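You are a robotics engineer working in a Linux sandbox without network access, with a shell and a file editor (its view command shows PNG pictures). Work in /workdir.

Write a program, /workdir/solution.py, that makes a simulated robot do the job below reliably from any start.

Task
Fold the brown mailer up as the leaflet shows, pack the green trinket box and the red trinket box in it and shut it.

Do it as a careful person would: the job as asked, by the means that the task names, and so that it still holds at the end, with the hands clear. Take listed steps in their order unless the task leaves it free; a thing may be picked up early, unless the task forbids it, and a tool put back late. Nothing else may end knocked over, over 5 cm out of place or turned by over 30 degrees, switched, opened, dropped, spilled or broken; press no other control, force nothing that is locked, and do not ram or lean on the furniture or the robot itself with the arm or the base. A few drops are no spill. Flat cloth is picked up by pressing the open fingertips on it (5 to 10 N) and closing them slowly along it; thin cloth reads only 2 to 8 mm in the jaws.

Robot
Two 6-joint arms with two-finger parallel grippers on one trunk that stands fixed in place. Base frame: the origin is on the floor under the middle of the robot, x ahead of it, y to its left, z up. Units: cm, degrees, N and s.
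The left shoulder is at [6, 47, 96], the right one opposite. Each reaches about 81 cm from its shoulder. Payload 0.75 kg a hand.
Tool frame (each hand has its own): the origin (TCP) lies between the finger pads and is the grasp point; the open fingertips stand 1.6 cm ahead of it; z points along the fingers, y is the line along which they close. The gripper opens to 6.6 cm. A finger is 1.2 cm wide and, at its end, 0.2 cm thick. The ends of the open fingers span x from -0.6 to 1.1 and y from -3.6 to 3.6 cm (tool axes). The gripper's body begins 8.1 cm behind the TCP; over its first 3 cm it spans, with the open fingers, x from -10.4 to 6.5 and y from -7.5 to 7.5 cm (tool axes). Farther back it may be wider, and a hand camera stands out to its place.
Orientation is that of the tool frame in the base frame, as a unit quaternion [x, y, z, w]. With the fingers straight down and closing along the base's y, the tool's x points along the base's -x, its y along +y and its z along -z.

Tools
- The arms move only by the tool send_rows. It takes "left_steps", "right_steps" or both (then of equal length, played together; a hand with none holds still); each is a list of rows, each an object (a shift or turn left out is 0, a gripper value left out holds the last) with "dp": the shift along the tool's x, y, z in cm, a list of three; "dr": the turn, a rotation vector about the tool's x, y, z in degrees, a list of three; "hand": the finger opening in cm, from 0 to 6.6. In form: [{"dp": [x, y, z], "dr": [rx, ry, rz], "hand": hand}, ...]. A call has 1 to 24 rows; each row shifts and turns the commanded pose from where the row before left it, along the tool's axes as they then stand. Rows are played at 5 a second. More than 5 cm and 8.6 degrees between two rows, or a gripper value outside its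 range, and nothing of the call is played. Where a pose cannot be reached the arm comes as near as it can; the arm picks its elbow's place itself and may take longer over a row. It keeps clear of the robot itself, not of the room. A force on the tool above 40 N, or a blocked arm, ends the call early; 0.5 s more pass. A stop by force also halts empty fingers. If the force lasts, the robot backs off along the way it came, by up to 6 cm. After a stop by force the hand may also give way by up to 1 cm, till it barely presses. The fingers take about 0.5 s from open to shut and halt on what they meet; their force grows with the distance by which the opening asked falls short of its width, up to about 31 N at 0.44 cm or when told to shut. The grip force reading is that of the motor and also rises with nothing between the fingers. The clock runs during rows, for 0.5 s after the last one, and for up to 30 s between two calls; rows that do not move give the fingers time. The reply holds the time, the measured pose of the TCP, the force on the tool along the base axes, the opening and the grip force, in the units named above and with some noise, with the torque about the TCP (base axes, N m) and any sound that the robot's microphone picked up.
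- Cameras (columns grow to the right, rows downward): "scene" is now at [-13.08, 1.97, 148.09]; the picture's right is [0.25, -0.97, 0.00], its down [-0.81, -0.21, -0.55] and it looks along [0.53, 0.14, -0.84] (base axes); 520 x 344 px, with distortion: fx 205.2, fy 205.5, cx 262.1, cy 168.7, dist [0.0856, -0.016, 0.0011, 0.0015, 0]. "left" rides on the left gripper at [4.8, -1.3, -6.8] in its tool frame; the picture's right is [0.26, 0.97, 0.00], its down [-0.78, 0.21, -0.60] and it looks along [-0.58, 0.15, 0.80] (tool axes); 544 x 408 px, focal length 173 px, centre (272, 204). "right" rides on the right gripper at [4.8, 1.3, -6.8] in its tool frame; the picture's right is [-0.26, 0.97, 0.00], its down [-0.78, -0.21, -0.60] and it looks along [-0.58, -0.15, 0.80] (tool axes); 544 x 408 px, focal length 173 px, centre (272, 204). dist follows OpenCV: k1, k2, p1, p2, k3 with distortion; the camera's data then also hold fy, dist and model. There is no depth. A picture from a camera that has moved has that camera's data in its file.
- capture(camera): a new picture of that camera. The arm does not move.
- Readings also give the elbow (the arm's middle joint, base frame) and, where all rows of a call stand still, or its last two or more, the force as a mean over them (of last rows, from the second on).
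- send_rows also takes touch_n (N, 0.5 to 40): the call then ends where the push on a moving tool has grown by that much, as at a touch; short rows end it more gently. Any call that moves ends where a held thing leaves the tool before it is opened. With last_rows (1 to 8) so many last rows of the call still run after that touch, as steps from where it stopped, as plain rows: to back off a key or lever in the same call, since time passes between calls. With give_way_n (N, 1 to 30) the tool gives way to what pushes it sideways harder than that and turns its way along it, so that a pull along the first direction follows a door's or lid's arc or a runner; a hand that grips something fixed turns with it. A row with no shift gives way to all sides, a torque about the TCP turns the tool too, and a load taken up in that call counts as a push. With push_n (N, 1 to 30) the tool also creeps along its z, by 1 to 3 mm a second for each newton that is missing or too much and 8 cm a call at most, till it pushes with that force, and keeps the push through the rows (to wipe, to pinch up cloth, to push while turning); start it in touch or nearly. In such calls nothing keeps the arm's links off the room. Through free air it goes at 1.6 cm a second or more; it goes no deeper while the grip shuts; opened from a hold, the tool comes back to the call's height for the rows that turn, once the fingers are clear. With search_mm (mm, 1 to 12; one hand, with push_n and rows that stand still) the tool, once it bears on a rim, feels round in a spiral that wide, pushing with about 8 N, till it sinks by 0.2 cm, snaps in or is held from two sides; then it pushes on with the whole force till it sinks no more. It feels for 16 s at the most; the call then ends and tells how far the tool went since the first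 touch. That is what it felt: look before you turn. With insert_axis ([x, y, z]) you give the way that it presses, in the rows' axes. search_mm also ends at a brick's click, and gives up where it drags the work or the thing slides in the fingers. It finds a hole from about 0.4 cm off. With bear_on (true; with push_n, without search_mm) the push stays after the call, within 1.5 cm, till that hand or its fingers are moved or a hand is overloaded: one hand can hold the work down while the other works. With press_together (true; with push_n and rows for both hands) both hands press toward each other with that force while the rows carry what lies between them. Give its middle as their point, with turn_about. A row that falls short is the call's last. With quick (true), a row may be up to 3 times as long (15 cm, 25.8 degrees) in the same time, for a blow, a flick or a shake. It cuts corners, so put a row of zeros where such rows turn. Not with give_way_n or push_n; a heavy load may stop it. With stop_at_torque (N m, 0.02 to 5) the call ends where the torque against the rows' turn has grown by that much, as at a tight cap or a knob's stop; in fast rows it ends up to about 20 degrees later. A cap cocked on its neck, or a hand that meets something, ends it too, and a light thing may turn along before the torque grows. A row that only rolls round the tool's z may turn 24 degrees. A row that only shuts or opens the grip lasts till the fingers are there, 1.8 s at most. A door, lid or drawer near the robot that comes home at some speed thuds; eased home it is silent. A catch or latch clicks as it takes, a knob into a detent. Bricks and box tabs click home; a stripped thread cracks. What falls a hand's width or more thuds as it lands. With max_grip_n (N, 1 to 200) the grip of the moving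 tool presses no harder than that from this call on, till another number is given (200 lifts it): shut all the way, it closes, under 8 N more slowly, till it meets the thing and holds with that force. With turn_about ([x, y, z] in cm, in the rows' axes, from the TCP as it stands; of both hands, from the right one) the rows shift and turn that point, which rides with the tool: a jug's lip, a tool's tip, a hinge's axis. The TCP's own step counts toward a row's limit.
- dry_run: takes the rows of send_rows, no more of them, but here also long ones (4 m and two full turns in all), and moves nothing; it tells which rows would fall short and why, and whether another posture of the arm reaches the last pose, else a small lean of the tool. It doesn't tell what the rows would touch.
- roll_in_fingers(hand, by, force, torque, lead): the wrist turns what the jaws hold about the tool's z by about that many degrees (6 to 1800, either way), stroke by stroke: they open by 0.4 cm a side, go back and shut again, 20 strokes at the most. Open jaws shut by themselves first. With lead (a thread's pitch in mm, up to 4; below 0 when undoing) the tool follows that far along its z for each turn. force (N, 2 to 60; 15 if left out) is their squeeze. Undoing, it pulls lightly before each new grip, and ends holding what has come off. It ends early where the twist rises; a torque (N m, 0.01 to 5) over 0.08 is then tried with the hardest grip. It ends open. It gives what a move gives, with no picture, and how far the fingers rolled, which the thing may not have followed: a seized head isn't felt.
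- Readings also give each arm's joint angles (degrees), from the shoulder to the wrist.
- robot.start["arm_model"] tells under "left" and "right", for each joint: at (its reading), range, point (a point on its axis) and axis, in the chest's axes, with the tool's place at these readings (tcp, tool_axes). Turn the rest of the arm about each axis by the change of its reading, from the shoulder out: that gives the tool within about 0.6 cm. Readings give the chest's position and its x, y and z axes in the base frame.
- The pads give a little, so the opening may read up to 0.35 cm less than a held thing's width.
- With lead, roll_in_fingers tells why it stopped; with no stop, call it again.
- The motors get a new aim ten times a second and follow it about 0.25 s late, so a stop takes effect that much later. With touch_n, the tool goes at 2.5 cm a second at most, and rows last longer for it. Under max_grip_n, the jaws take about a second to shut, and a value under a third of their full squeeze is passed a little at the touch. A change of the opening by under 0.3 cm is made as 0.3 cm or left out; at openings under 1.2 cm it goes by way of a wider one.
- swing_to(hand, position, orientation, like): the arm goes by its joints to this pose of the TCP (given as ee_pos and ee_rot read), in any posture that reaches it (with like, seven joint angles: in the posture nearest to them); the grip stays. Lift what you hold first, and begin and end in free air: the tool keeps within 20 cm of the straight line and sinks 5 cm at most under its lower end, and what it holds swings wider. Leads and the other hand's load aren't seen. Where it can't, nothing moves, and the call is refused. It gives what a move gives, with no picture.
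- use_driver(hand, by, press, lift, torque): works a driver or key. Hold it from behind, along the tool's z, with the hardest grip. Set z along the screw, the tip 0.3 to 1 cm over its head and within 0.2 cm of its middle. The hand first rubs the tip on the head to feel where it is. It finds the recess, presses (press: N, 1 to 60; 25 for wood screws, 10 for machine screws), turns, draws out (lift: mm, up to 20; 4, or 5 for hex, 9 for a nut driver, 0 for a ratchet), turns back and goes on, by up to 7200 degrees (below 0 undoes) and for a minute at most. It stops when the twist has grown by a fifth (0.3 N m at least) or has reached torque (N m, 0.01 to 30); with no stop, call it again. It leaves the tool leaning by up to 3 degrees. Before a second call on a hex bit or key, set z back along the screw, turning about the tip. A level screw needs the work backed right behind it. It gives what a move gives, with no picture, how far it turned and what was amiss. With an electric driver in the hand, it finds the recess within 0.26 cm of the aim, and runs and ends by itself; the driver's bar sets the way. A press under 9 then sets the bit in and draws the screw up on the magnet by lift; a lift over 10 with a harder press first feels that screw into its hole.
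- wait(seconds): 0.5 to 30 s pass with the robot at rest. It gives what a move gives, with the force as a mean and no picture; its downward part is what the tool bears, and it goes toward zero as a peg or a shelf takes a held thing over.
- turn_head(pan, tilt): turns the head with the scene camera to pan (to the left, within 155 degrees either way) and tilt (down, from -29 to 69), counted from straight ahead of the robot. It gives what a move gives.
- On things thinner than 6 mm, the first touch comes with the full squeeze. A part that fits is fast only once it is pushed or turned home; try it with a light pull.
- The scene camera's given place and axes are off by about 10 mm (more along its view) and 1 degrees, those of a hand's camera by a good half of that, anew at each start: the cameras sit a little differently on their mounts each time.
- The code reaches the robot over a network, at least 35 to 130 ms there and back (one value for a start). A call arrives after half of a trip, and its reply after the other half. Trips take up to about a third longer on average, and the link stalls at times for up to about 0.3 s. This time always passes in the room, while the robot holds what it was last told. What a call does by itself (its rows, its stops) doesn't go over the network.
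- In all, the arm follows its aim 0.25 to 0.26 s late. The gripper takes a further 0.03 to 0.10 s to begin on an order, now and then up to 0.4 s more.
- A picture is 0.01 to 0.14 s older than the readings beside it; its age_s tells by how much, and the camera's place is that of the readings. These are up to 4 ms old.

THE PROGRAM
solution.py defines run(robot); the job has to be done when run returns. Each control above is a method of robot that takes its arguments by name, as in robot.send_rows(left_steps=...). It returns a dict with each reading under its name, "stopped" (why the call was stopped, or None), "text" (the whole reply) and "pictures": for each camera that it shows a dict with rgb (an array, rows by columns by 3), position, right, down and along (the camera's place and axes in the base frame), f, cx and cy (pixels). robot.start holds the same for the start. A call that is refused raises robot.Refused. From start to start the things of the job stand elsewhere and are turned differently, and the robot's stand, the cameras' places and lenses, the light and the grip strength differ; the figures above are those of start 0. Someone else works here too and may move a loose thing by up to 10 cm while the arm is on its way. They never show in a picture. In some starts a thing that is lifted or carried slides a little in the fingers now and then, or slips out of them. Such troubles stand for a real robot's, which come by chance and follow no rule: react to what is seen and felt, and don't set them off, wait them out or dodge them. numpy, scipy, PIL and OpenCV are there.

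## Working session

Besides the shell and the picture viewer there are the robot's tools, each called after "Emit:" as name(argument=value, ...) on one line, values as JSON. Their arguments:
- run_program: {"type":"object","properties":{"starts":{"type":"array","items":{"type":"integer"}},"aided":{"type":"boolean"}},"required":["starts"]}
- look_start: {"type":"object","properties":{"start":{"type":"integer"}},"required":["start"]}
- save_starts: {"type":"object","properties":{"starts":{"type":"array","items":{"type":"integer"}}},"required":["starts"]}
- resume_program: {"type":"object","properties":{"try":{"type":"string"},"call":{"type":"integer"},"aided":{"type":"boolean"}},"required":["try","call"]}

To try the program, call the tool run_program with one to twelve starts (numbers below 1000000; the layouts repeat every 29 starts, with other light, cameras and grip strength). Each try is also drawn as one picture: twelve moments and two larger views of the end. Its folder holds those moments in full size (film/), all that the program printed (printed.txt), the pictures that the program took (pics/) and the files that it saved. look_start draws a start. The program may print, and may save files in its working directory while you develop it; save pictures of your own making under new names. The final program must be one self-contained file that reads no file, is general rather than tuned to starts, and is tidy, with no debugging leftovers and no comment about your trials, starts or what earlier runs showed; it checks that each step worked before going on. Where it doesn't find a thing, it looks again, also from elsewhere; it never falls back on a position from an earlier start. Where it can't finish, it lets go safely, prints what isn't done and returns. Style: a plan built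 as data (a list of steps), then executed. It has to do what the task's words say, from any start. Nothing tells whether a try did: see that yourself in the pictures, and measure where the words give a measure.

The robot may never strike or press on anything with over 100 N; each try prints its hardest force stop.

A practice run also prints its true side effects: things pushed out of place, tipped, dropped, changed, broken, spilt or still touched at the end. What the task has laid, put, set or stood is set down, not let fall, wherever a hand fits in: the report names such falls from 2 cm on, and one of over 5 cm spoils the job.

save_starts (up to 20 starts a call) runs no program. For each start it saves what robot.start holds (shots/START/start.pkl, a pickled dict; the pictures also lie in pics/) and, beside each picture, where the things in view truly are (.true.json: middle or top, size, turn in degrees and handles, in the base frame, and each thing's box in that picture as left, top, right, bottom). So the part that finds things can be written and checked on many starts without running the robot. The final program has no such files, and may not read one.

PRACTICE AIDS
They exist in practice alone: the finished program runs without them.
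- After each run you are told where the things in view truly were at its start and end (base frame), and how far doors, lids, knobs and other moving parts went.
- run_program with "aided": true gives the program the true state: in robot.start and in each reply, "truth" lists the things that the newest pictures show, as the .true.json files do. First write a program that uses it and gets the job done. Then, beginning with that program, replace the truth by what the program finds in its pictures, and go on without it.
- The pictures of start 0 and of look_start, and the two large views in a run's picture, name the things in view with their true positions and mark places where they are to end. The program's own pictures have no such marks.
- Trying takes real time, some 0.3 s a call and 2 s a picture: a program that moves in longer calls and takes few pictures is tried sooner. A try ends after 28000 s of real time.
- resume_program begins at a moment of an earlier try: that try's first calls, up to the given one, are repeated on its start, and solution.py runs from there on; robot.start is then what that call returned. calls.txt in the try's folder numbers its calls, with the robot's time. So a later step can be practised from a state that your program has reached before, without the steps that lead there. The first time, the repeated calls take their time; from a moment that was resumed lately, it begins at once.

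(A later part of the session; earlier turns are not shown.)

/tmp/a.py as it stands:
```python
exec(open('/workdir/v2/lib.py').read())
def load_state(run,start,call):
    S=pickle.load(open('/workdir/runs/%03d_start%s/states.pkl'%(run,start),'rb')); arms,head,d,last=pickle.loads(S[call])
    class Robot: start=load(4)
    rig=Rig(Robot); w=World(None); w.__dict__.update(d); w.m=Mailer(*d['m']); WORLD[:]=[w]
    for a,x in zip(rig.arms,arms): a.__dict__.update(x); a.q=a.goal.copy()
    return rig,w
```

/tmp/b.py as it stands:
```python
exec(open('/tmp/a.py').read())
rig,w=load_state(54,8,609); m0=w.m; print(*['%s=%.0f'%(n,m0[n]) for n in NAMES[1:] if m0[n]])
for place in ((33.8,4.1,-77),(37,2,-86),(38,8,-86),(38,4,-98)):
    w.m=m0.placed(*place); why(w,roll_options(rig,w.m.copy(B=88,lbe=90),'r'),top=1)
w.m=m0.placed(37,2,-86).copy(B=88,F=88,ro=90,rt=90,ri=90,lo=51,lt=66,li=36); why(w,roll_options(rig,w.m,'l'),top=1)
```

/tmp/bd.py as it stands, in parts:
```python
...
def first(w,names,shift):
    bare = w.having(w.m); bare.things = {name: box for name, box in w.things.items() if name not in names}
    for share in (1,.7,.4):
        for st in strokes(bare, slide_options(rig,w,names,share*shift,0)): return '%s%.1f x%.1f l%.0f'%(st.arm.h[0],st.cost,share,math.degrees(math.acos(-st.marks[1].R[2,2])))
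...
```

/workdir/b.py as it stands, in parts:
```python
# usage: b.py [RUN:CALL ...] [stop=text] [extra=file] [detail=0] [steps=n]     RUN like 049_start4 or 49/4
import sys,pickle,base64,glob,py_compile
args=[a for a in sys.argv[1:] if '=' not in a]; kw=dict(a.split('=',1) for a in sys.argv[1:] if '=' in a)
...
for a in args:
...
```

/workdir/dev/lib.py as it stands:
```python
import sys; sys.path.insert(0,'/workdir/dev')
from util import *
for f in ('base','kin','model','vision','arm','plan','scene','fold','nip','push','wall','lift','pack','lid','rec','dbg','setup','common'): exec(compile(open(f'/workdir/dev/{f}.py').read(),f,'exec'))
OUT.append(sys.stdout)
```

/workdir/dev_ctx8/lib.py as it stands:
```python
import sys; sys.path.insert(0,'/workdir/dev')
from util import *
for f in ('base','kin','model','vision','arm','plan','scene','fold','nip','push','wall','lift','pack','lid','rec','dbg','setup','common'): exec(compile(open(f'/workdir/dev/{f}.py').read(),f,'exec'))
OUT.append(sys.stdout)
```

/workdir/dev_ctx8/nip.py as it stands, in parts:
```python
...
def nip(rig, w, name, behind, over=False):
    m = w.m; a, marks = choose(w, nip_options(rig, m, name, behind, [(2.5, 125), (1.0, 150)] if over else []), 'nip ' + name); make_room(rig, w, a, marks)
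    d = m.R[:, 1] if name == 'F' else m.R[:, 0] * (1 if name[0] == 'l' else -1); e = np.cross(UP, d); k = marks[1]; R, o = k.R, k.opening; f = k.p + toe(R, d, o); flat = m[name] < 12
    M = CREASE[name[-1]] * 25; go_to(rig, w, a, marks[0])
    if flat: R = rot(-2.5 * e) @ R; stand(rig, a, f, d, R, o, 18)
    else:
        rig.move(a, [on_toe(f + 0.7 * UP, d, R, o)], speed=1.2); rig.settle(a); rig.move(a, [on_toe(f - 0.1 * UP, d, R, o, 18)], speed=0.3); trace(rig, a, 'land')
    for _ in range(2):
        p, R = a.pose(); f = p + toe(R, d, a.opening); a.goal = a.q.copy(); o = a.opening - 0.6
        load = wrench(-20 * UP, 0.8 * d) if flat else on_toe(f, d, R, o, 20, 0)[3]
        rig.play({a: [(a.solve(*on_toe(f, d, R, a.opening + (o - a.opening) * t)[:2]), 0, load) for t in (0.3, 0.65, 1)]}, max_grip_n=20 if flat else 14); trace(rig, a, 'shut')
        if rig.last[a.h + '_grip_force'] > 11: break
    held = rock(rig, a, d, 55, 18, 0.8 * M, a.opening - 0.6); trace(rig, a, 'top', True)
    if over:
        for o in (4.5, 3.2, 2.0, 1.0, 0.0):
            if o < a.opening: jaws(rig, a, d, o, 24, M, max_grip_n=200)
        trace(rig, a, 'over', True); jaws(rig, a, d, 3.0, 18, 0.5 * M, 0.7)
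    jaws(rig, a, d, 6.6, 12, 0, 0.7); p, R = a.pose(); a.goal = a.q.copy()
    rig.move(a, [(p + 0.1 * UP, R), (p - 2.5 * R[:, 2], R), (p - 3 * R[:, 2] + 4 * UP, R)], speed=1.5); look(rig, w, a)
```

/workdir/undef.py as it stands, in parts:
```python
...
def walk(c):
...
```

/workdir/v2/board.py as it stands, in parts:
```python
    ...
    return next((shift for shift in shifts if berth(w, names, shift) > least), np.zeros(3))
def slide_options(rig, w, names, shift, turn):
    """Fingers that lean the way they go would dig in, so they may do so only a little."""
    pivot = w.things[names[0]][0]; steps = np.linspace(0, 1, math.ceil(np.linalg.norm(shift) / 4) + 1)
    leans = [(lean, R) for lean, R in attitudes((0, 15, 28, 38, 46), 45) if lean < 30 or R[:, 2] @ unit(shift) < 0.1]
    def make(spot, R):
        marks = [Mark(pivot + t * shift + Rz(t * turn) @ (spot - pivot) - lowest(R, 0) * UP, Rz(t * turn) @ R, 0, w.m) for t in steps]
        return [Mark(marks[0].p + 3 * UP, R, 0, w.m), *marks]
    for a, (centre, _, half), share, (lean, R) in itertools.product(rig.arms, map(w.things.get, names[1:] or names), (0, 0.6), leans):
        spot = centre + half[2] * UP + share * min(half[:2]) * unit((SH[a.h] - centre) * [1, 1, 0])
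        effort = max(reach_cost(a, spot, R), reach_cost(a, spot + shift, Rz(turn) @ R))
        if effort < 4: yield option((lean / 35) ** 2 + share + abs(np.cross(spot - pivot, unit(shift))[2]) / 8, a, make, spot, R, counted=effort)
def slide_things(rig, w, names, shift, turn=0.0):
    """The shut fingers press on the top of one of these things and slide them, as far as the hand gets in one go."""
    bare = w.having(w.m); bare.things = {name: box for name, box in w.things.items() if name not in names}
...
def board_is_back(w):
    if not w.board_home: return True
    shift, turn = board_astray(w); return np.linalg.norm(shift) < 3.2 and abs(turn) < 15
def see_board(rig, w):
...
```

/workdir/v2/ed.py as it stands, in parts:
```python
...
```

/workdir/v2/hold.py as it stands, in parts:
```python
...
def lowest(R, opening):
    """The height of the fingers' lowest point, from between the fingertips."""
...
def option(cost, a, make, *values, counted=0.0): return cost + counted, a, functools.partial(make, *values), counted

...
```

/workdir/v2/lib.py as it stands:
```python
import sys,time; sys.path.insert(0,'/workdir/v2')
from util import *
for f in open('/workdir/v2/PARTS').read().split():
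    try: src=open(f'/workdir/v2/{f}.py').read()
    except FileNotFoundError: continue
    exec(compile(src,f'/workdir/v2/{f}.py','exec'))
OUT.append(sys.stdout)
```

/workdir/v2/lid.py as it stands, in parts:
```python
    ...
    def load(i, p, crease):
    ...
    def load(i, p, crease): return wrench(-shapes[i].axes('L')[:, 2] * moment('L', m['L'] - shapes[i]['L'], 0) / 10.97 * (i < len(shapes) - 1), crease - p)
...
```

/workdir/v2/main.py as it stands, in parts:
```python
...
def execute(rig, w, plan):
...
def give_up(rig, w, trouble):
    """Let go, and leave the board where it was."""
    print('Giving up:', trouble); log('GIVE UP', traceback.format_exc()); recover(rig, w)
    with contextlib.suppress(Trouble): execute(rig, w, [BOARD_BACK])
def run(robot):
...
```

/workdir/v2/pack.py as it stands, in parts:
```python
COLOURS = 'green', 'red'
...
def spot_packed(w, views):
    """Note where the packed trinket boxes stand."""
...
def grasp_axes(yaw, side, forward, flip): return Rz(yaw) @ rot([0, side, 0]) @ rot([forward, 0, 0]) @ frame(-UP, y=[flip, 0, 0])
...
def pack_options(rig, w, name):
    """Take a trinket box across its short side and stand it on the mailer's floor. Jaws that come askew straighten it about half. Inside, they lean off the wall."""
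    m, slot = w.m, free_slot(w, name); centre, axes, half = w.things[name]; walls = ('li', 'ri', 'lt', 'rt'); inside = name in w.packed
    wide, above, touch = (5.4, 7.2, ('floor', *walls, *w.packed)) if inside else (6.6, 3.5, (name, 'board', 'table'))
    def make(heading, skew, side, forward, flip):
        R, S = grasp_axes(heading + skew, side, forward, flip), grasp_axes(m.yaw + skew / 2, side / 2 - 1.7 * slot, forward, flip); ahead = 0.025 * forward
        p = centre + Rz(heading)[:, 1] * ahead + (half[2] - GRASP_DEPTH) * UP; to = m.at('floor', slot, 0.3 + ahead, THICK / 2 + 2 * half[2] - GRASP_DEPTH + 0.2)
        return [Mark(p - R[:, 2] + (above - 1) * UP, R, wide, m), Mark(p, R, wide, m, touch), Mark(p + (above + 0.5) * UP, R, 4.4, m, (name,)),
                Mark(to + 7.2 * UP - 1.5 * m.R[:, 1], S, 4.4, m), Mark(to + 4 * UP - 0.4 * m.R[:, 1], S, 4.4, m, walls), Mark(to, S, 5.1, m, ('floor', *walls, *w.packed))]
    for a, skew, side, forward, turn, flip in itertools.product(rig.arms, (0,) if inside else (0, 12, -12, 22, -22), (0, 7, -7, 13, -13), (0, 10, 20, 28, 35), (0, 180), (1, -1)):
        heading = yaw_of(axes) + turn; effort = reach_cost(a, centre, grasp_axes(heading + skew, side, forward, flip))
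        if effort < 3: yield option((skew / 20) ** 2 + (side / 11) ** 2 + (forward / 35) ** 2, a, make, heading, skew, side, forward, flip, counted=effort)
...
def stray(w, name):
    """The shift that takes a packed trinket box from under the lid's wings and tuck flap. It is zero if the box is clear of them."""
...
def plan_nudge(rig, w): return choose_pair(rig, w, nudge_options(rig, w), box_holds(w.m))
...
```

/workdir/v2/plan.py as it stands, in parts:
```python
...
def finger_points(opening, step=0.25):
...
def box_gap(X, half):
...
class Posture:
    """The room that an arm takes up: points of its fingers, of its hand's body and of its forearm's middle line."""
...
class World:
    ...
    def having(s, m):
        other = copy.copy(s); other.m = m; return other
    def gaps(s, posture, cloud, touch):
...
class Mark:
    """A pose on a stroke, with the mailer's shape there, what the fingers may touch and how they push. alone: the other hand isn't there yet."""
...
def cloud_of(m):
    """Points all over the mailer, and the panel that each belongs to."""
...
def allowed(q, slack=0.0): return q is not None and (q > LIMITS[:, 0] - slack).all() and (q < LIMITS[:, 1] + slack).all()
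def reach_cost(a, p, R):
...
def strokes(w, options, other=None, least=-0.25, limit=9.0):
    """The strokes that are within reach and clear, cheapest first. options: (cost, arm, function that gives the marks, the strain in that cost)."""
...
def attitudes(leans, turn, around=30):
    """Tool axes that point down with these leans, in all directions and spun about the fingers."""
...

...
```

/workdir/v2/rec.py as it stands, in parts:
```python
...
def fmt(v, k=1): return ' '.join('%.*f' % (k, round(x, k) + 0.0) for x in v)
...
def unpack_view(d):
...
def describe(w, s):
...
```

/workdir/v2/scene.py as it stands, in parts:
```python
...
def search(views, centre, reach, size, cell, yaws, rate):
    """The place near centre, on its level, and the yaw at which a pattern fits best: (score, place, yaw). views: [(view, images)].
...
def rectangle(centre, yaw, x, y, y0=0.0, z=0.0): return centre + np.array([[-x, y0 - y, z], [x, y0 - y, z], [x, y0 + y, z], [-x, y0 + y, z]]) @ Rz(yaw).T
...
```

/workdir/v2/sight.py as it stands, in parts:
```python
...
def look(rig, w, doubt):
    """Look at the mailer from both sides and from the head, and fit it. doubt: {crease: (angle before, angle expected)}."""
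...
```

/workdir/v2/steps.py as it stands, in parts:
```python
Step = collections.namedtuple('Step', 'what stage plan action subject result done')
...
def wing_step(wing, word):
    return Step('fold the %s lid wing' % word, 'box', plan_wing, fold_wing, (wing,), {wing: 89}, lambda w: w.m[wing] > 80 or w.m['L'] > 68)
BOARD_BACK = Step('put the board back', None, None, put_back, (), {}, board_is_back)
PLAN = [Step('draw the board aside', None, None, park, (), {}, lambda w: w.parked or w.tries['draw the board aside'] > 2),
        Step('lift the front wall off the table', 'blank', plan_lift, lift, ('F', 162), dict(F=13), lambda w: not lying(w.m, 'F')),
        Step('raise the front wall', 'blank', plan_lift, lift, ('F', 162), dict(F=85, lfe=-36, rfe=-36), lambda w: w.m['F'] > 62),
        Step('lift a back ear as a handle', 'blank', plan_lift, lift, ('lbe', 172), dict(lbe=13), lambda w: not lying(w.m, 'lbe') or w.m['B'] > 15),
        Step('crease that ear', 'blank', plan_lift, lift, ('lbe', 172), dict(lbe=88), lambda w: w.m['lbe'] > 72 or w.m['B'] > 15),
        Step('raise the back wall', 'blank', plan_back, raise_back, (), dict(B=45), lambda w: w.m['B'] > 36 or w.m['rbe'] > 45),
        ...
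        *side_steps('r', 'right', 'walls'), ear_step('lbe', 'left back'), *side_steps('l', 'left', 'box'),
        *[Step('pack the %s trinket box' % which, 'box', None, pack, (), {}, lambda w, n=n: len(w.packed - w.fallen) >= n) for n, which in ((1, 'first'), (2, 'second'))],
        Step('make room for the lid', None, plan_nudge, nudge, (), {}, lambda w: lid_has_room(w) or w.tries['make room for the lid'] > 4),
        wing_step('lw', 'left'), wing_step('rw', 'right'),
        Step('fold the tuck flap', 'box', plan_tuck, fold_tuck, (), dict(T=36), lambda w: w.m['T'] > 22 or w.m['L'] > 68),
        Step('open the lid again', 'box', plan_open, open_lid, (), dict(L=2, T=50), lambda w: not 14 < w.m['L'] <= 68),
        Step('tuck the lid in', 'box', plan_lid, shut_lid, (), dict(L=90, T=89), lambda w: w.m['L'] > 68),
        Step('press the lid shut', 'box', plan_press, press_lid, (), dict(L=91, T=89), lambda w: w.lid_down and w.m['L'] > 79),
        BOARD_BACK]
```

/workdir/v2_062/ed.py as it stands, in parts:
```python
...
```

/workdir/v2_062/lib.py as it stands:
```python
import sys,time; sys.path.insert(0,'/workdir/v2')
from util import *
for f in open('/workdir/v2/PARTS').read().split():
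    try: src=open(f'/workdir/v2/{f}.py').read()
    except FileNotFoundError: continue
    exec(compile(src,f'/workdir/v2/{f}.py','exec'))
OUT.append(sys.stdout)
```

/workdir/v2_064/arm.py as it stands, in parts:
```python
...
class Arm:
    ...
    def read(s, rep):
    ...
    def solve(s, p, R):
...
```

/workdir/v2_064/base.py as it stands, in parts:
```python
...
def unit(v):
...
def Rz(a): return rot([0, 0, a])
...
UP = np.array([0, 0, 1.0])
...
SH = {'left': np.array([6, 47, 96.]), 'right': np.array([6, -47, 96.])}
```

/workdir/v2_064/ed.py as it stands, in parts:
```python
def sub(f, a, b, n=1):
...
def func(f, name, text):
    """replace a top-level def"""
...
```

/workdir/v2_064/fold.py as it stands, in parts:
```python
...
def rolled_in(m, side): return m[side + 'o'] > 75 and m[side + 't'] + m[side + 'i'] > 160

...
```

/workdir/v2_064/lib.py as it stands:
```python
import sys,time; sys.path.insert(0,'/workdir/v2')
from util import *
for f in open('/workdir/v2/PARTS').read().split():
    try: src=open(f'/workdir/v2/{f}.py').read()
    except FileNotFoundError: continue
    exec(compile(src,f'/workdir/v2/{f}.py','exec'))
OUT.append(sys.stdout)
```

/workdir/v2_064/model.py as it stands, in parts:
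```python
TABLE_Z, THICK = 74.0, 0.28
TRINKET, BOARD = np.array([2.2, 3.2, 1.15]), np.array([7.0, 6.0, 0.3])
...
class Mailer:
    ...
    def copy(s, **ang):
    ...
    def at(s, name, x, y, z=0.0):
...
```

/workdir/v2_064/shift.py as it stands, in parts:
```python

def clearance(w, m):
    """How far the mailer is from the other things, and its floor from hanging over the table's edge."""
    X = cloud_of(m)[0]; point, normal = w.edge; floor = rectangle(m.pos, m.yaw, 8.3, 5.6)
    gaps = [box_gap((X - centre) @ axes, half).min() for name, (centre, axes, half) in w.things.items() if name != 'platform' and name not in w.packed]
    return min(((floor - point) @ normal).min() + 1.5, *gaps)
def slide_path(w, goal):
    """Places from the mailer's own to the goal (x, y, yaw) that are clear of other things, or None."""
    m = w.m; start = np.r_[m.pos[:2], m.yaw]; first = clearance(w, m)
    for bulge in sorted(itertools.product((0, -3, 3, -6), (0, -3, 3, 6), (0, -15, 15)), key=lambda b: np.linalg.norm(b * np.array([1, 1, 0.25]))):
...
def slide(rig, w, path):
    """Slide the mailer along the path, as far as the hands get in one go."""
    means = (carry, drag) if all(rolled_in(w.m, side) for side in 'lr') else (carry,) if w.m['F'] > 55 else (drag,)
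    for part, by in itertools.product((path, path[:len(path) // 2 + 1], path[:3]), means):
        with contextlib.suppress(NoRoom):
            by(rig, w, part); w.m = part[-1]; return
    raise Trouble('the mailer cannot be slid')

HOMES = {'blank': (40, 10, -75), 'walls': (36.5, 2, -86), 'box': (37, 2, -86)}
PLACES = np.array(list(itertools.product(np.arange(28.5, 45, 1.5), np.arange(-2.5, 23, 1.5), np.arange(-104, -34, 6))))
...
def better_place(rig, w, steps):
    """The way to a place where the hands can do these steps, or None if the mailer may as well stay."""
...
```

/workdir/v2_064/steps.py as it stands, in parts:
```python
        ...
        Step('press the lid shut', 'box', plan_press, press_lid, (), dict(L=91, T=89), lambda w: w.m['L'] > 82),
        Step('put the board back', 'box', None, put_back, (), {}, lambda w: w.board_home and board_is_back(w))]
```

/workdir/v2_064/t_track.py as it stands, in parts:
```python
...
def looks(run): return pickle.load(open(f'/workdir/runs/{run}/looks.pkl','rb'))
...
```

```bash
cd /workdir; python3 - <<'EOF'
exec(open('/workdir/v2/ed.py').read())
sub('steps', "Step('make room for the lid', None,", "Step('make room for the lid', 'box',")
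sub('steps', "Step('put the board back', None,", "Step('put the board back', 'box',")
sub('plan', '''        other = copy.copy(s); other.m = m; return other''', '''        """The same world with the mailer, and what is packed in it, in another place or shape."""
        other, turn = copy.copy(s), m.R @ s.m.R.T; other.m, other.things = m, dict(s.things)
        for name in s.packed:
            centre, axes, half = s.things[name]; other.things[name] = m.pos + turn @ (centre - s.m.pos), turn @ axes, half
        return other''')
sub('shift', "by(rig, w, part); w.m = part[-1]; return", "by(rig, w, part); w.m, w.things = part[-1], w.having(part[-1]).things; return")
sub('main', '''    with contextlib.suppress(Trouble): execute(rig, w, [BOARD_BACK])''', '''    for _ in range(2):
        with contextlib.suppress(Trouble): execute(rig, w, [BOARD_BACK])''')
sub('board', "abs(turn) < 15", "abs(turn) < 22")
func('board', 'slide_options', '''
def slide_options(rig, w, names, shift, turn):
    """Fingers that lean the way they go would dig in, so they may do so only a little. Where both tips can bear, they stand apart to steer the thing."""
    pivot = w.things[names[0]][0]; steps = np.linspace(0, 1, math.ceil(np.linalg.norm(shift) / 4) + 1)
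    leans = [(lean, R, 2.0 * (abs(R[2, 1]) < 0.01)) for lean, R in attitudes((0, 15, 28, 38, 46), 45) if lean < 30 or R[:, 2] @ unit(shift) < 0.1]
    def make(spot, R, opening):
        marks = [Mark(pivot + t * shift + Rz(t * turn) @ (spot - pivot) - lowest(R, opening) * UP, Rz(t * turn) @ R, opening, w.m) for t in steps]
        return [Mark(marks[0].p + 3 * UP, R, opening, w.m), *marks]
    for a, (centre, _, half), share, (lean, R, opening) in itertools.product(rig.arms, map(w.things.get, names[1:] or names), (0, 0.5), leans):
        spot = centre + half[2] * UP + share * min(half[:2]) * unit((SH[a.h] - centre) * [1, 1, 0])
        effort = max(reach_cost(a, spot, R), reach_cost(a, spot + shift, Rz(turn) @ R)); aside = abs(np.cross(spot - pivot, unit(shift))[2])
        if effort < 4: yield option((lean / 35) ** 2 + 1.2 * share + aside / 8 + 0.8 * (opening == 0), a, make, spot, R, opening, counted=effort)
''')
EOF
sed -n '/^def attitudes/,/^def raised/p' v2/plan.py | cut -c1-250; grep -n "^def frame" -A4 v2/base.py | cut -c1-250
cat > v2/x_look.py <<'EOF'

_restore = restore
def restore(rig, w):
    if not _restore(rig, w): return False
    look(rig, w, {}); return True
EOF
cat > /tmp/t1.py <<'EOF'
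exec(open('/tmp/a.py').read())
import time
for call in (945,1141,1384):
    rig,w=load_state(66,59,call)
    e=[e for e in pickle.load(open('/workdir/runs/066_start59/looks.pkl','rb')) if e['kind']=='look' and e['call']==call][0]
    views=[unpack_view(x) for x in e['views']]; t=time.time(); spot_packed(w,views); print(time.time()-t,[fmt(stray(w,n)@w.m.R) for n in COLOURS])
    try: describe(w,plan_nudge(rig,w))
    except NoRoom as x: print(x)
    print(time.time()-t)
EOF
cd /tmp; python3 /tmp/t1.py; tail -22 /tmp/out.txt
```

```text
def attitudes(leans, turn, around=30):
    """Tool axes that point down with these leans, in all directions and spun about the fingers."""
    return [(lean, rot(lean * np.array([cosd(az), sind(az), 0])) @ np.diag([-1.0, 1, -1]) @ Rz(spin))
            for lean in leans for az in range(0, 360 if lean else 1, around) for spin in range(0, 360, turn)]

def raised(a, q, height, radius=99.0):
16:def frame(z, y=None, x=None):
17-    z = unit(z)
18-    if y is not None:
19-        y = unit(np.asarray(y, float) - z * np.dot(y, z)); x = np.cross(y, z)
20-    else:
    trinket green 1.64 [39.1 6.5 75.4] 107
    trinket green 1.70 [39.0 6.8 75.4] 106
    trinket red 1.84 [41.6 -0.2 75.4] 117
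    trinket red 1.85 [41.4 -0.1 75.4] 117
0.9978692531585693 ['0.0 0.0 0.0', '-1.3 0.0 0.0']
  plan right cost 2.3 gap 0.54 z[-0.3 0.4 -0.9] x[-0.9 0.3 0.4] hold [-8.0 -4.5 5.8] z[0.2 -0.1 -1.0]
1.865412712097168
    trinket green 1.39 [36.0 6.0 75.4] 109
    trinket green 1.50 [35.8 6.0 75.4] 110
    trinket red 1.82 [39.3 -1.8 75.4] 119
    trinket red 1.78 [39.0 -1.6 75.4] 124
0.9829273223876953 ['0.0 0.0 0.0', '-1.7 0.0 0.0']
  plan right cost 4.1 gap 0.21 z[-0.1 0.5 -0.9] x[-0.4 0.8 0.5] hold [-8.1 -3.0 5.9] z[0.4 0.2 -0.9]
1.5177881717681885
    trinket green 1.23 [38.9 10.1 75.4] 109
    trinket green 1.59 [38.5 10.6 75.4] 117
    trinket red 1.86 [43.2 0.8 75.4] 117
    trinket red 1.70 [42.5 1.7 75.4] 117
1.0187878608703613 ['2.0 0.0 0.0', '-1.5 0.0 0.0']
  plan left cost 3.9 gap 0.15 z[0.0 0.5 -0.9] x[0.5 0.8 0.4] hold [8.0 -3.0 5.9] z[-0.5 0.0 -0.9]
1.4640891551971436tail: cannot open '/tmp/out.txt' for reading: No such file or directory
```

```bash
cd /workdir; python3 - <<'EOF'
exec(open('/workdir/v2/ed.py').read())
sub('board', "attitudes((0, 15, 28, 38, 46), 45)", "attitudes((0, 15, 28, 38, 46), 30)")
EOF
python3 b.py 66/59:945 extra=x_look.py; cd /tmp && python3 /workdir/undef.py
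```

```text
resume 066_start59 at call 945
unused ['run', 'sys', 'unpack_view', 'overlay', 'why']
```

Emit:
resume_program(try="066_start59", call=945)

```text
start 59: the program ran to its end; ended at 1907 s after 217 calls; force stops 0; side effects: none; picture: runs/067_start59/film.png
truly, at the start (base frame, cm): brown mailer middle [30.9, 18.9, 74.1], turned -78.0 degrees; green trinket box middle [53.6, -1.1, 75.7], turned 164.0 degrees; brown mailer inside top [31.3, 19.0, 74.3], turned -78.0 degrees; red trinket box middle [46.5, 1.0, 75.7], turned 164.0 degrees; brown mailer left back ear middle [36.8, 30.8, 74.1], turned to 0.0 degrees (shut 90.0, open 0.0); brown mailer back wall middle [39.1, 20.6, 74.1], turned to -0.0 degrees (shut 90.0, open 0.0); brown mailer left outer wall middle [28.7, 29.7, 74.1], turned to -0.0 degrees (shut 90.0, open 0.0); brown mailer left lid wing middle [45.3, 31.2, 74.1], turned to 0.0 degrees (shut 90.0, open 0.0); brown mailer lid middle [47.0, 22.2, 74.1], turned to -0.0 degrees (shut 90.0, open 0.0); brown mailer left wall top middle [28.1, 32.6, 74.1], turned to 0.0 degrees (shut 90.0, open 0.0); brown mailer left inner wall middle [27.5, 35.5, 74.1], turned to 0.0 degrees (shut 90.0, open 0.0); brown mailer right back ear middle [41.0, 10.3, 74.1], turned to 0.0 degrees (shut 90.0, open 0.0); brown mailer left front ear middle [20.8, 27.6, 74.1], turned to -0.0 degrees (shut 90.0, open 0.0); brown mailer front wall middle [22.8, 17.3, 74.1], turned to 0.0 degrees (shut 90.0, open 0.0); brown mailer right lid wing middle [49.0, 13.3, 74.1], turned to 0.0 degrees (shut 90.0, open 0.0); brown mailer right outer wall middle [33.1, 8.2, 74.1], turned to -0.0 degrees (shut 90.0, open 0.0)
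truly, at the end (base frame, cm): brown mailer inside top [34.8, 9.2, 74.3], turned -44.0 degrees; brown mailer left wall top middle [28.7, 14.4, 79.5], turned to 89.8 degrees (shut 90.0, open 0.0); mailer leaflet middle [61.1, 46.4, 87.3], turned -34.0 degrees; brown mailer left outer wall middle [28.5, 14.7, 76.8], turned to 89.5 degrees (shut 90.0, open 0.0); brown mailer left inner wall middle [29.0, 14.2, 76.9], turned to 89.4 degrees (shut 90.0, open 0.0); brown mailer back wall middle [38.4, 12.9, 76.8], turned to 91.2 degrees (shut 90.0, open 0.0); brown mailer lid middle [34.5, 8.9, 79.2], turned to 91.1 degrees (shut 90.0, open 0.0)
truly, parts that move: brown mailer left back ear turns from 90 (shut) to 0 (open) degrees: 0 at the start, 0 to 172 on the way, 89.5 at the end; brown mailer back wall turns from 90 (shut) to 0 (open) degrees: -0 at the start, -0.1 to 92.4 on the way, 91.2 at the end; brown mailer left outer wall turns from 90 (shut) to 0 (open) degrees: -0 at the start, -0 to 90.5 on the way, 89.5 at the end; brown mailer left lid wing turns from 90 (shut) to 0 (open) degrees: 0 at the start, 0 to 172 on the way, 92 at the end; brown mailer lid turns from 90 (shut) to 0 (open) degrees: -0 at the start, -0.3 to 91.2 on the way, 91.1 at the end; brown mailer left wall top turns from 90 (shut) to 0 (open) degrees: 0 at the start, -0.1 to 99.2 on the way, 89.8 at the end; brown mailer left inner wall turns from 90 (shut) to 0 (open) degrees: 0 at the start, -0.1 to 107.3 on the way, 89.4 at the end; brown mailer right back ear turns from 90 (shut) to 0 (open) degrees: 0 at the start, 0 to 172 on the way, 89.5 at the end
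The mailer is folded, packed and shut.
```

```bash
cd /workdir; grep -v "^    f x" runs/067_start59/out.txt | cut -c1-170 | head -90
```

```text
  => F=90 B=90 lfe=90 lbe=90 lo=90 lt=90 li=90 rfe=90 rbe=90 ro=90 rt=90 ri=90 |39.9 3.9 -71 [240, 205, 114]
    trinket red 1.85 [41.6 -0.2 75.4] 117
    trinket red 1.84 [41.5 0.1 75.4] 117
    trinket green 1.54 [39.0 6.5 75.4] 107
    trinket green 1.63 [39.0 6.9 75.4] 107
## make room for the lid 952
  plan right cost 2.4 gap 0.50 z[-0.3 0.4 -0.9] x[-0.9 0.3 0.4] hold [-8.1 -4.5 5.8] z[0.2 -0.1 -1.0]
    hold l960 [-8.0 -4.4 5.8] e[0 0 0] F[0 0 12] o0.0 g24 
    on r968 [3.1 0.2 2.8] e[1 -1 -1] F[1 -1 4] o0.0 g23 
    nudged 1.0 r969 [2.4 0.5 2.8] e[5 3 -1] F[6 -4 6] o0.0 g23 
    nudged 1.8 r970 [2.0 0.4 2.8] e[2 1 -1] F[3 -1 4] o0.0 g22 
  => F=90 B=90 lfe=90 lbe=90 lo=90 lt=90 li=90 rfe=90 rbe=90 ro=90 rt=90 ri=90 |40.0 3.9 -71 [251, 210, 115]
    trinket red 1.88 [40.9 1.3 75.4] 115
    trinket red 1.89 [40.8 1.6 75.4] 115
    trinket green 1.54 [39.1 6.6 75.4] 107
    trinket green 1.56 [39.1 7.0 75.4] 107
## fold the left lid wing 979
  plan left cost 2.8 gap 0.47 z[0.2 -0.1 -1.0] x[0.0 1.0 -0.1] hold [2.0 5.7 15.0] z[-0.6 0.0 -0.8]
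    hold r994 [2.0 5.7 15.1] e[0 0 0] F[-1 3 11] o0.2 g30 
    glance |40.1 4.1 -71 [221, 112, 100]
  plan left cost 1.2 gap 0.47 z[0.2 -0.1 -1.0] x[0.0 1.0 -0.1] 
  => F=90 B=90 lfe=90 lbe=90 lo=90 lt=90 li=90 lw=92 rfe=90 rbe=90 ro=90 rt=90 ri=90 |40.0 4.0 -71 [247, 194, 103]
    trinket red 1.86 [40.9 1.4 75.4] 115
    trinket red 1.86 [41.0 1.5 75.4] 119
    trinket green 1.79 [39.1 6.8 75.4] 104
    trinket green 1.79 [39.1 7.0 75.4] 106
## fold the right lid wing 1024
  plan right cost 2.0 gap 0.42 z[-0.7 0.1 -0.7] x[0.0 -1.0 -0.1] hold [0.0 5.7 14.9] z[0.3 0.0 -1.0]
    hold l1037 [0.1 5.7 15.1] e[0 0 0] F[1 2 13] o0.2 g31 
    glance |40.0 3.9 -71 [46, 80, 99]
  plan right cost 1.6 gap 0.42 z[-0.7 0.1 -0.7] x[0.0 -1.0 -0.1] 
  => F=90 B=90 lfe=90 lbe=90 lo=90 lt=90 li=90 lw=93 rfe=90 rbe=90 ro=90 rt=90 ri=90 rw=93 |40.1 4.0 -70 [243, 247, 100]
    trinket red 1.75 [41.1 1.4 75.4] 115
    trinket red 1.75 [41.0 1.8 75.4] 117
    trinket green 1.49 [39.2 6.8 75.4] 106
    trinket green 1.31 [38.9 7.4 75.4] 103
## fold the tuck flap 1066
  plan left cost 0.0 gap 1.00 z[0.2 0.0 -1.0] x[-1.0 0.0 -0.2] 
    grip l1077 [0.1 5.9 18.4] e[1 2 0] F[8 4 0] o0.2 g30 
  => F=90 B=90 T=39 lfe=90 lbe=90 lo=90 lt=90 li=90 lw=92 rfe=90 rbe=90 ro=90 rt=90 ri=90 rw=92 |40.3 4.2 -69 [227, 228, 111]
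    trinket red 1.87 [41.3 1.7 75.4] 119
    trinket red 1.87 [41.2 1.9 75.4] 115
    trinket green 1.55 [39.4 6.9 75.4] 103
    trinket green 1.59 [39.2 7.3 75.4] 103
## tuck the lid in 1095
  plan left cost 0.2 gap 1.00 z[0.3 -0.2 -0.9] x[-0.9 -0.1 -0.3] 
    glance T=117 |40.0 3.9 -69 [97, 87, 136]
    seen L 16 T 117
    glance L=42 T=119 |39.2 3.4 -70 [98, 88, 104]
    seen L 42 T 119
    press l1134 [0.0 -5.1 5.6] e[0 1 0] F[4 0 11] o6.2 g1 
  => F=90 B=90 L=92 T=84 lfe=90 lbe=90 lo=90 lt=90 li=90 lw=90 rfe=90 rbe=90 ro=90 rt=90 ri=90 rw=90 |38.9 3.3 -70 [257, 253, 149]
## put the board back 1142
    board 1.05 53.1 -16.6 74.6 177
    astray -2.8 16.2 0.0 -12.000000000000014
  plan right cost 2.5 gap 0.35 z[-0.4 0.2 -0.9] x[-0.3 -0.9 0.0] 
    on r1150 [23.5 6.4 0.4] e[0 -1 -3] F[1 -2 5] o0.0 g24 
    drawn r1152 [7.4 9.4 0.5] e[1 -2 -3] F[5 -6 7] o0.0 g23 
    board 0.95 50.4 -0.3 74.6 171
    astray [0. 0. 0.] -6.000000000000007
    mis [0, 0, 0] 2
  => F=90 B=90 L=86 T=86 lfe=90 lbe=90 lo=90 lt=90 li=90 lw=90 rfe=90 rbe=90 ro=90 rt=90 ri=90 rw=90 |34.8 8.8 -44 [108, 199, 167]
END calls 215 real 1414 s cpu 33 s
```

```bash
cd /workdir; for d in runs/066_start*; do echo -n "${d#runs/066_}: "; awk '/^##/{s=substr($0,4,22)} /^  here/{printf "[%s] %s", s, $2} /^  place/{printf " %s", $NF} /carried|drag r/{if(last!=s NR-1) ; k=$1} /carried/{printf " C;"} ' $d/out.txt; echo; done | cut -c1-330
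```

```text
start58: [lift the front wall of] 99.5 3.9[lift the front wall of] 3.5[fold the right back ea] 139.5 3.2 C;[fold the right back ea] 3.7[lift the left side fla] 2.1
start59: [lift the front wall of] 99.5 3.9[lift the front wall of] 4.3[fold the right back ea] 124.6 3.4 C;[fold the right back ea] 2.7[lift the left side fla] 3.5
start60: [lift the front wall of] 99.5 83.9 4.3[lift the front wall of] 4.6 84.4[lift the front wall of] 3.3[fold the right back ea] 3.3[lift the left side fla] 202.1 2.1 C;[lift the left side fla] 1.6
start61: [lift the front wall of] 24.0 3.6[lift the front wall of] 13.2 4.5[lift the front wall of] 4.6 3.6[lift the front wall of] 3.3[fold the right back ea] 4.0[lift the left side fla] 121.2 2.1 C;[lift the left side fla] 1.6
start62: [lift the front wall of] 6.8 3.9[lift the front wall of] 3.4[fold the right back ea] 139.5 3.1 C;[fold the right back ea] 2.6[lift the left side fla] 2.4
start63: [lift the front wall of] 82.5 3.9[lift the front wall of] 82.7 3.9[lift the front wall of] 3.8[fold the right back ea] 139.5 4.2 C;[fold the right back ea] 3.7[lift the left side fla] 121.1 2.0 C;[lift the left side fla] 1.5
start64: [lift the front wall of] 99.5 3.9[lift the front wall of] 3.4[fold the right back ea] 139.5 3.0 C;[fold the right back ea] 2.3[lift the left side fla] 1.6
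start65: [lift the front wall of] 22.7 3.9[lift the front wall of] 3.3[fold the right back ea] 139.5 3.3 C;[fold the right back ea] 2.8[lift the left side fla] 1.5
start66: [lift the front wall of] 6.1 3.9[lift the front wall of] 3.5[fold the right back ea] 139.5 4.6 C;[fold the right back ea] 4.0[lift the left side fla] 120.8 2.1 C;[lift the left side fla] 1.7
start67: [lift the front wall of] 22.8 3.9[lift the front wall of] 3.4[fold the right back ea] 139.5 3.3 C;[fold the right back ea] 3.1[lift the left side fla] 1.6
start68: [lift the front wall of] 99.5 3.9[lift the front wall of] 3.4[fold the right back ea] 139.5 5.1 140.0 C;[fold the right back ea] 2.4[lift the left side fla] 1.7
start69: [lift the front wall of] 82.5 3.9[lift the front wall of] 3.7[fold the right back ea] 139.5 2.9 C;[fold the right back ea] 2.4[lift the left side fla] 121.0 2.1 C;[lift the left side fla] 1.6
```

```bash
cd /workdir; python3 - <<'EOF'
exec(open('/workdir/v2/ed.py').read())
func('shift','clearance','''
def clearance(w, m):
    """How far the mailer is from the other things, and its floor from hanging over the table's edge. Once its walls stand, it also leaves the board's own place free."""
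    X = cloud_of(m)[0]; point, normal = w.edge; floor = rectangle(m.pos, m.yaw, 8.3, 5.6)
    boxes = [box for name, box in w.things.items() if name != 'platform' and name not in w.packed]
    if w.board_home and all(rolled_in(m, side) for side in 'lr'): boxes.append((*w.board_home[:2], BOARD - [1.5, 1.5, 0]))
    return min(((floor - point) @ normal).min() + 1.5, *(box_gap((X - centre) @ axes, half).min() for centre, axes, half in boxes))
''')
sub('shift', "'box': (37, 2, -86)}", "'box': (37, 2, -86), 'lid': (36, 3, -80)}")
s=open('/workdir/v2/steps.py').read()
s=s.replace("'box', plan_wing","'lid', plan_wing").replace("% which, 'box'","% which, 'lid'").replace("'box', plan_nudge","'lid', plan_nudge").replace("'box', plan_tuck","'lid', plan_tuck").replace("'box', plan_open","'lid', plan_open").replace("'box', plan_lid","'lid', plan_lid").replace("'box', plan_press","'lid', plan_press").replace("'box', None, put_back","'lid', None, put_back")
open('/workdir/v2/steps.py','w').write(s)
EOF
grep -c "'box'" v2/steps.py; sed -n '/^def box_gap/,/^class/p' v2/plan.py
cat > /tmp/t2.py <<'EOF'
exec(open('/tmp/a.py').read())
import time,re
for s in range(58,70):
    txt=open(f'/workdir/runs/066_start{s}/out.txt').read(); call=int(re.search(r'## pack the first trinket box (\d+)',txt)[1])
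    rig,w=load_state(66,s,call); todo=[x for x in PLAN if not x.done(w) and x.stage=='lid']; t=time.time()
    print(s,fmt(w.m.pos[:2]),'%.0f'%w.m.yaw,'clear %.1f'%clearance(w,w.m),end=' '); path=better_place(rig,w,todo); print('path',path and len(path),'%.1fs'%(time.time()-t))
    st=next(strokes(w,pack_options(rig,w,min(COLOURS,key=lambda n:np.linalg.norm(w.things[n][0]-SH['right'])))),None)
    if st: describe(w,st)
    print('   old:',re.search(r'## pack the first.*?(plan.*?)\n',txt,re.S)[1])
EOF
cd /tmp; python3 /tmp/t2.py
```

```text
1
def box_gap(X, half):
    d = abs(X) - half; return np.maximum(np.maximum(d[:, 0], d[:, 1]), d[:, 2])
class Posture:
58 37.5 1.1 -66 clear 6.2   here 1.5
path None 6.5s
  plan right cost 2.3 gap 0.12 z[0.3 0.0 -0.9] x[0.9 0.0 0.3] 
   old: plan right cost 2.3 gap 0.06 z[0.2 0.0 -1.0] x[1.0 0.0 0.2] 
59 39.3 4.5 -71 clear -0.3   here 12.1
  place 36.0 6.5 -80.0 2.2
path 4 10.6s
  plan right cost 4.0 gap 0.17 z[0.3 -0.1 -0.9] x[0.7 -0.7 0.3] 
   old: plan right cost 3.9 gap -0.17 z[0.1 -0.1 -1.0] x[0.8 -0.5 0.2] 
60 37.4 2.5 -84 clear 5.4   here 1.7
path None 5.6s
  plan right cost 2.4 gap 0.09 z[0.3 -0.1 -0.9] x[0.9 -0.2 0.3] 
   old: plan right cost 2.3 gap 0.06 z[0.2 0.0 -1.0] x[1.0 -0.3 0.2] 
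61 37.1 2.6 -87 clear 5.3   here 1.6
path None 6.2s
  plan right cost 2.3 gap 0.12 z[0.3 0.2 -0.9] x[0.7 0.6 0.3] 
   old: plan right cost 2.3 gap 0.06 z[0.1 0.1 -1.0] x[0.8 0.6 0.2] 
62 38.5 3.5 -68 clear 3.7   here 2.2
path None 4.7s
  plan right cost 1.3 gap 0.51 z[0.3 0.2 -0.9] x[0.7 0.6 0.3] 
   old: plan right cost 1.6 gap 0.53 z[0.3 0.1 -0.9] x[0.7 0.6 0.3] 
63 37.1 3.5 -81 clear 1.2   here 1.7
path None 5.3s
  plan right cost 2.3 gap 0.10 z[0.3 0.2 -0.9] x[0.8 0.5 0.3] 
   old: plan right cost 2.3 gap 0.06 z[0.1 0.1 -1.0] x[0.8 0.5 0.2] 
64 36.5 3.2 -80 clear 1.2   here 1.7
path None 10.5s
  plan right cost 2.5 gap 0.07 z[0.3 0.0 -0.9] x[0.9 -0.1 0.3] 
   old: plan right cost 2.3 gap 0.06 z[0.2 0.0 -1.0] x[1.0 -0.1 0.2] 
65 35.5 2.2 -78 clear 4.1   here 1.6
path None 5.9s
  plan right cost 2.9 gap 0.06 z[0.2 -0.2 -0.9] x[0.7 -0.7 0.3] 
   old: plan right cost 2.7 gap 0.70 z[0.0 0.4 -0.9] x[-0.4 0.9 0.3] 
66 37.2 4.3 -74 clear 1.6   here 1.6
path None 7.0s
  plan right cost 2.9 gap 0.12 z[0.0 0.3 -0.9] x[0.0 0.9 0.3] 
   old: plan right cost 3.4 gap 0.24 z[0.0 0.4 -0.9] x[0.4 0.9 0.3] 
67 37.5 3.9 -80 clear 1.8   here 1.7
path None 5.5s
  plan right cost 2.3 gap 0.12 z[0.1 0.3 -0.9] x[0.2 0.9 0.3] 
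   old: plan right cost 2.3 gap 0.06 z[0.0 0.2 -1.0] x[0.2 1.0 0.2] 
68 37.0 2.5 -74 clear 1.3   here 1.8
path None 5.1s
  plan right cost 1.9 gap 0.31 z[0.3 0.2 -0.9] x[0.8 0.4 0.3] 
   old: plan right cost 2.0 gap 0.27 z[0.3 0.2 -0.9] x[0.8 0.4 0.3] 
69 37.2 4.0 -86 clear 1.8   here 1.7
path None 4.9s
  plan right cost 2.3 gap 0.12 z[0.0 0.3 -0.9] x[0.0 0.9 0.3] 
   old: plan right cost 2.4 gap 0.06 z[0.0 0.2 -1.0] x[0.0 1.0 0.2] 
```

```bash
cd /workdir; cat > /tmp/t3.py <<'EOF'
exec(open('/tmp/a.py').read())
import time,re
txt=open(f'/workdir/runs/066_start60/out.txt').read(); call=int(re.search(r'## pack the first trinket box (\d+)',txt)[1])
rig,w=load_state(66,60,call); m=w.m; a=rig.right; X,own=cloud_of(m)
for slot in (2.8,3.15,-2.9):
  for tilt in (0,3,6):
    out=[]
    for forward in (10,15,20,28,35):
        for flip in (1,-1):
            S=grasp_axes(m.yaw,-tilt*np.sign(slot),forward,flip); to=m.at('floor',slot,0.3+0.025*forward,THICK/2+2.3-1.25+tilt/30); q=a.solve(to,S)
            if not allowed(q): continue
            P=Posture(a,q,5.1); F=(finger_points(5.1,0.1)@S.T+to-m.pos)@m.R
            wall=7.45-(F[F[:,2]<5.45][:,0]*np.sign(slot)).max(); inner=(F[F[:,2]<2.45][:,0]*np.sign(slot)).min()
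            g=list(w.gaps(P,(X,own),('floor','li','ri','lt','rt')))[1]
            out.append('f%d%s w%.2f i%.2f g%.2f'%(forward,'+-'[flip<0],wall,inner,g))
    print(slot,tilt,' | '.join(out))
EOF
cd /tmp; python3 /tmp/t3.py
```

```text
2.8 0 f10+ w-0.10 i-0.57 g0.06 | f10- w-0.10 i-0.57 g-2.55 | f15+ w-0.27 i-0.66 g0.01 | f15- w-0.18 i-0.62 g-2.73 | f20+ w-0.40 i-0.70 g-0.15 | f20- w-0.36 i-0.66 g-2.19 | f28+ w-0.40 i-0.87 g-0.25 | f28- w-0.40 i-0.79 g-0.72 | f35+ w-0.40 i-1.09 g-0.25 | f35- w-0.40 i-0.96 g-0.25
2.8 3 f10+ w0.28 i-0.68 g0.02 | f10- w0.28 i-0.68 g-2.56 | f15+ w0.11 i-0.77 g0.32 | f15- w0.19 i-0.72 g-2.81 | f20+ w-0.06 i-0.81 g0.15 | f20- w0.10 i-0.76 g-2.22 | f28+ w-0.21 i-0.98 g-0.06 | f28- w-0.19 i-0.89 g-0.79 | f35+ w-0.24 i-1.24 g-0.29 | f35- w-0.22 i-1.07 g-0.06
2.8 6 f10+ w0.56 i-0.78 g-0.06 | f10- w0.63 i-0.79 g-2.69 | f15+ w0.46 i-0.87 g0.52 | f15- w0.55 i-0.83 g-2.85 | f20+ w0.30 i-0.96 g0.44 | f20- w0.39 i-0.87 g-2.22 | f28+ w-0.00 i-1.13 g0.16 | f28- w0.20 i-1.05 g-0.79 | f35+ w-0.07 i-1.39 g-0.40 | f35- w-0.02 i-1.22 g0.10
3.15 0 f10+ w-0.45 i-0.22 g-0.07 | f10- w-0.45 i-0.22 g-2.55 | f15+ w-0.62 i-0.31 g-0.22 | f15- w-0.53 i-0.27 g-2.73 | f20+ w-0.75 i-0.35 g-0.41 | f20- w-0.71 i-0.31 g-2.19 | f28+ w-0.75 i-0.52 g-0.60 | f28- w-0.75 i-0.44 g-0.72 | f35+ w-0.75 i-0.74 g-0.60 | f35- w-0.75 i-0.61 g-0.60
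3.15 3 f10+ w-0.07 i-0.33 g0.00 | f10- w-0.07 i-0.33 g-2.63 | f15+ w-0.24 i-0.42 g0.08 | f15- w-0.16 i-0.37 g-2.81 | f20+ w-0.41 i-0.46 g-0.11 | f20- w-0.25 i-0.41 g-2.22 | f28+ w-0.56 i-0.63 g-0.36 | f28- w-0.54 i-0.54 g-0.79 | f35+ w-0.59 i-0.89 g-0.44 | f35- w-0.57 i-0.72 g-0.41
3.15 6 f10+ w0.21 i-0.43 g-0.03 | f10- w0.28 i-0.44 g-2.66 | f15+ w0.11 i-0.52 g0.34 | f15- w0.20 i-0.48 g-2.84 | f20+ w-0.05 i-0.61 g0.17 | f20- w0.04 i-0.52 g-2.21 | f28+ w-0.35 i-0.78 g-0.08 | f28- w-0.15 i-0.70 g-0.79 | f35+ w-0.42 i-1.04 g-0.39 | f35- w-0.37 i-0.87 g-0.16
-2.9 0 f10+ w-0.20 i-0.47 g0.06 | f10- w-0.20 i-0.47 g-2.55 | f15+ w-0.37 i-0.56 g-0.08 | f15- w-0.28 i-0.52 g-2.73 | f20+ w-0.50 i-0.60 g-0.18 | f20- w-0.46 i-0.56 g-2.19 | f28+ w-0.50 i-0.77 g-0.35 | f28- w-0.50 i-0.69 g-0.72 | f35+ w-0.50 i-0.99 g-0.35 | f35- w-0.50 i-0.86 g-0.35
-2.9 3 f10+ w0.18 i-0.58 g0.02 | f10- w0.18 i-0.58 g-2.62 | f15+ w0.01 i-0.67 g0.23 | f15- w0.09 i-0.62 g-2.80 | f20+ w-0.16 i-0.71 g0.11 | f20- w0.00 i-0.66 g-2.22 | f28+ w-0.31 i-0.88 g-0.16 | f28- w-0.29 i-0.79 g-0.79 | f35+ w-0.34 i-1.14 g-0.30 | f35- w-0.32 i-0.97 g-0.16
-2.9 6 f10+ w0.46 i-0.68 g-0.06 | f10- w0.53 i-0.69 g-2.64 | f15+ w0.36 i-0.77 g0.52 | f15- w0.45 i-0.73 g-2.85 | f20+ w0.20 i-0.86 g0.37 | f20- w0.29 i-0.77 g-2.21 | f28+ w-0.10 i-1.03 g0.06 | f28- w0.10 i-0.95 g-0.79 | f35+ w-0.17 i-1.29 g-0.38 | f35- w-0.12 i-1.12 g0.01
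```

```bash
cd /workdir; python3 - <<'EOF'
exec(open('/workdir/v2/ed.py').read())
sub('pack', "(0, 10, 20, 28, 35), (0, 180)", "(0, 10, 15, 21, 28, 35), (0, 180)")
EOF
cd /tmp; python3 /tmp/t2.py | grep plan | cut -c1-90 | paste - - | head -12; cd /workdir; python3 b.py; cd /tmp && python3 /workdir/undef.py; cd /workdir
```

```text
  plan right cost 1.4 gap 0.30 z[0.3 0.0 -1.0] x[1.0 0.0 0.3] 	   old: plan right cost 2.3 gap 0.06 z[0.2 0.0 -1.0] x[1.0 0.0 0.2] 
  plan right cost 2.6 gap 0.09 z[0.2 -0.1 -1.0] x[0.8 -0.5 0.3] 	   old: plan right cost 3.9 gap -0.17 z[0.1 -0.1 -1.0] x[0.8 -0.5 0.2] 
  plan right cost 2.3 gap 0.09 z[0.3 -0.1 -1.0] x[0.9 -0.2 0.3] 	   old: plan right cost 2.3 gap 0.06 z[0.2 0.0 -1.0] x[1.0 -0.3 0.2] 
  plan right cost 1.4 gap 0.29 z[0.2 0.2 -1.0] x[0.7 0.6 0.3] 	   old: plan right cost 2.3 gap 0.06 z[0.1 0.1 -1.0] x[0.8 0.6 0.2] 
  plan right cost 1.2 gap 0.52 z[0.2 0.1 -1.0] x[0.5 0.8 0.3] 	   old: plan right cost 1.6 gap 0.53 z[0.3 0.1 -0.9] x[0.7 0.6 0.3] 
  plan right cost 1.4 gap 0.30 z[0.2 0.2 -1.0] x[0.8 0.6 0.3] 	   old: plan right cost 2.3 gap 0.06 z[0.1 0.1 -1.0] x[0.8 0.5 0.2] 
  plan right cost 1.4 gap 0.30 z[0.3 0.0 -1.0] x[1.0 -0.1 0.3] 	   old: plan right cost 2.3 gap 0.06 z[0.2 0.0 -1.0] x[1.0 -0.1 0.2] 
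  plan right cost 2.4 gap 0.14 z[0.2 -0.1 -1.0] x[0.8 -0.5 0.3] 	   old: plan right cost 2.7 gap 0.70 z[0.0 0.4 -0.9] x[-0.4 0.9 0.3] 
  plan right cost 2.5 gap 0.31 z[-0.1 0.3 -1.0] x[0.2 0.9 0.3] 	   old: plan right cost 3.4 gap 0.24 z[0.0 0.4 -0.9] x[0.4 0.9 0.3] 
  plan right cost 1.5 gap 0.30 z[0.0 0.3 -1.0] x[0.2 1.0 0.3] 	   old: plan right cost 2.3 gap 0.06 z[0.0 0.2 -1.0] x[0.2 1.0 0.2] 
  plan right cost 1.4 gap 0.30 z[0.2 0.2 -1.0] x[0.7 0.6 0.3] 	   old: plan right cost 2.0 gap 0.27 z[0.3 0.2 -0.9] x[0.8 0.4 0.3] 
  plan right cost 1.5 gap 0.30 z[0.0 0.3 -1.0] x[0.0 1.0 0.3] 	   old: plan right cost 2.4 gap 0.06 z[0.0 0.2 -1.0] x[0.0 1.0 0.2] 
unused ['run', 'sys', 'unpack_view', 'overlay', 'why']
```

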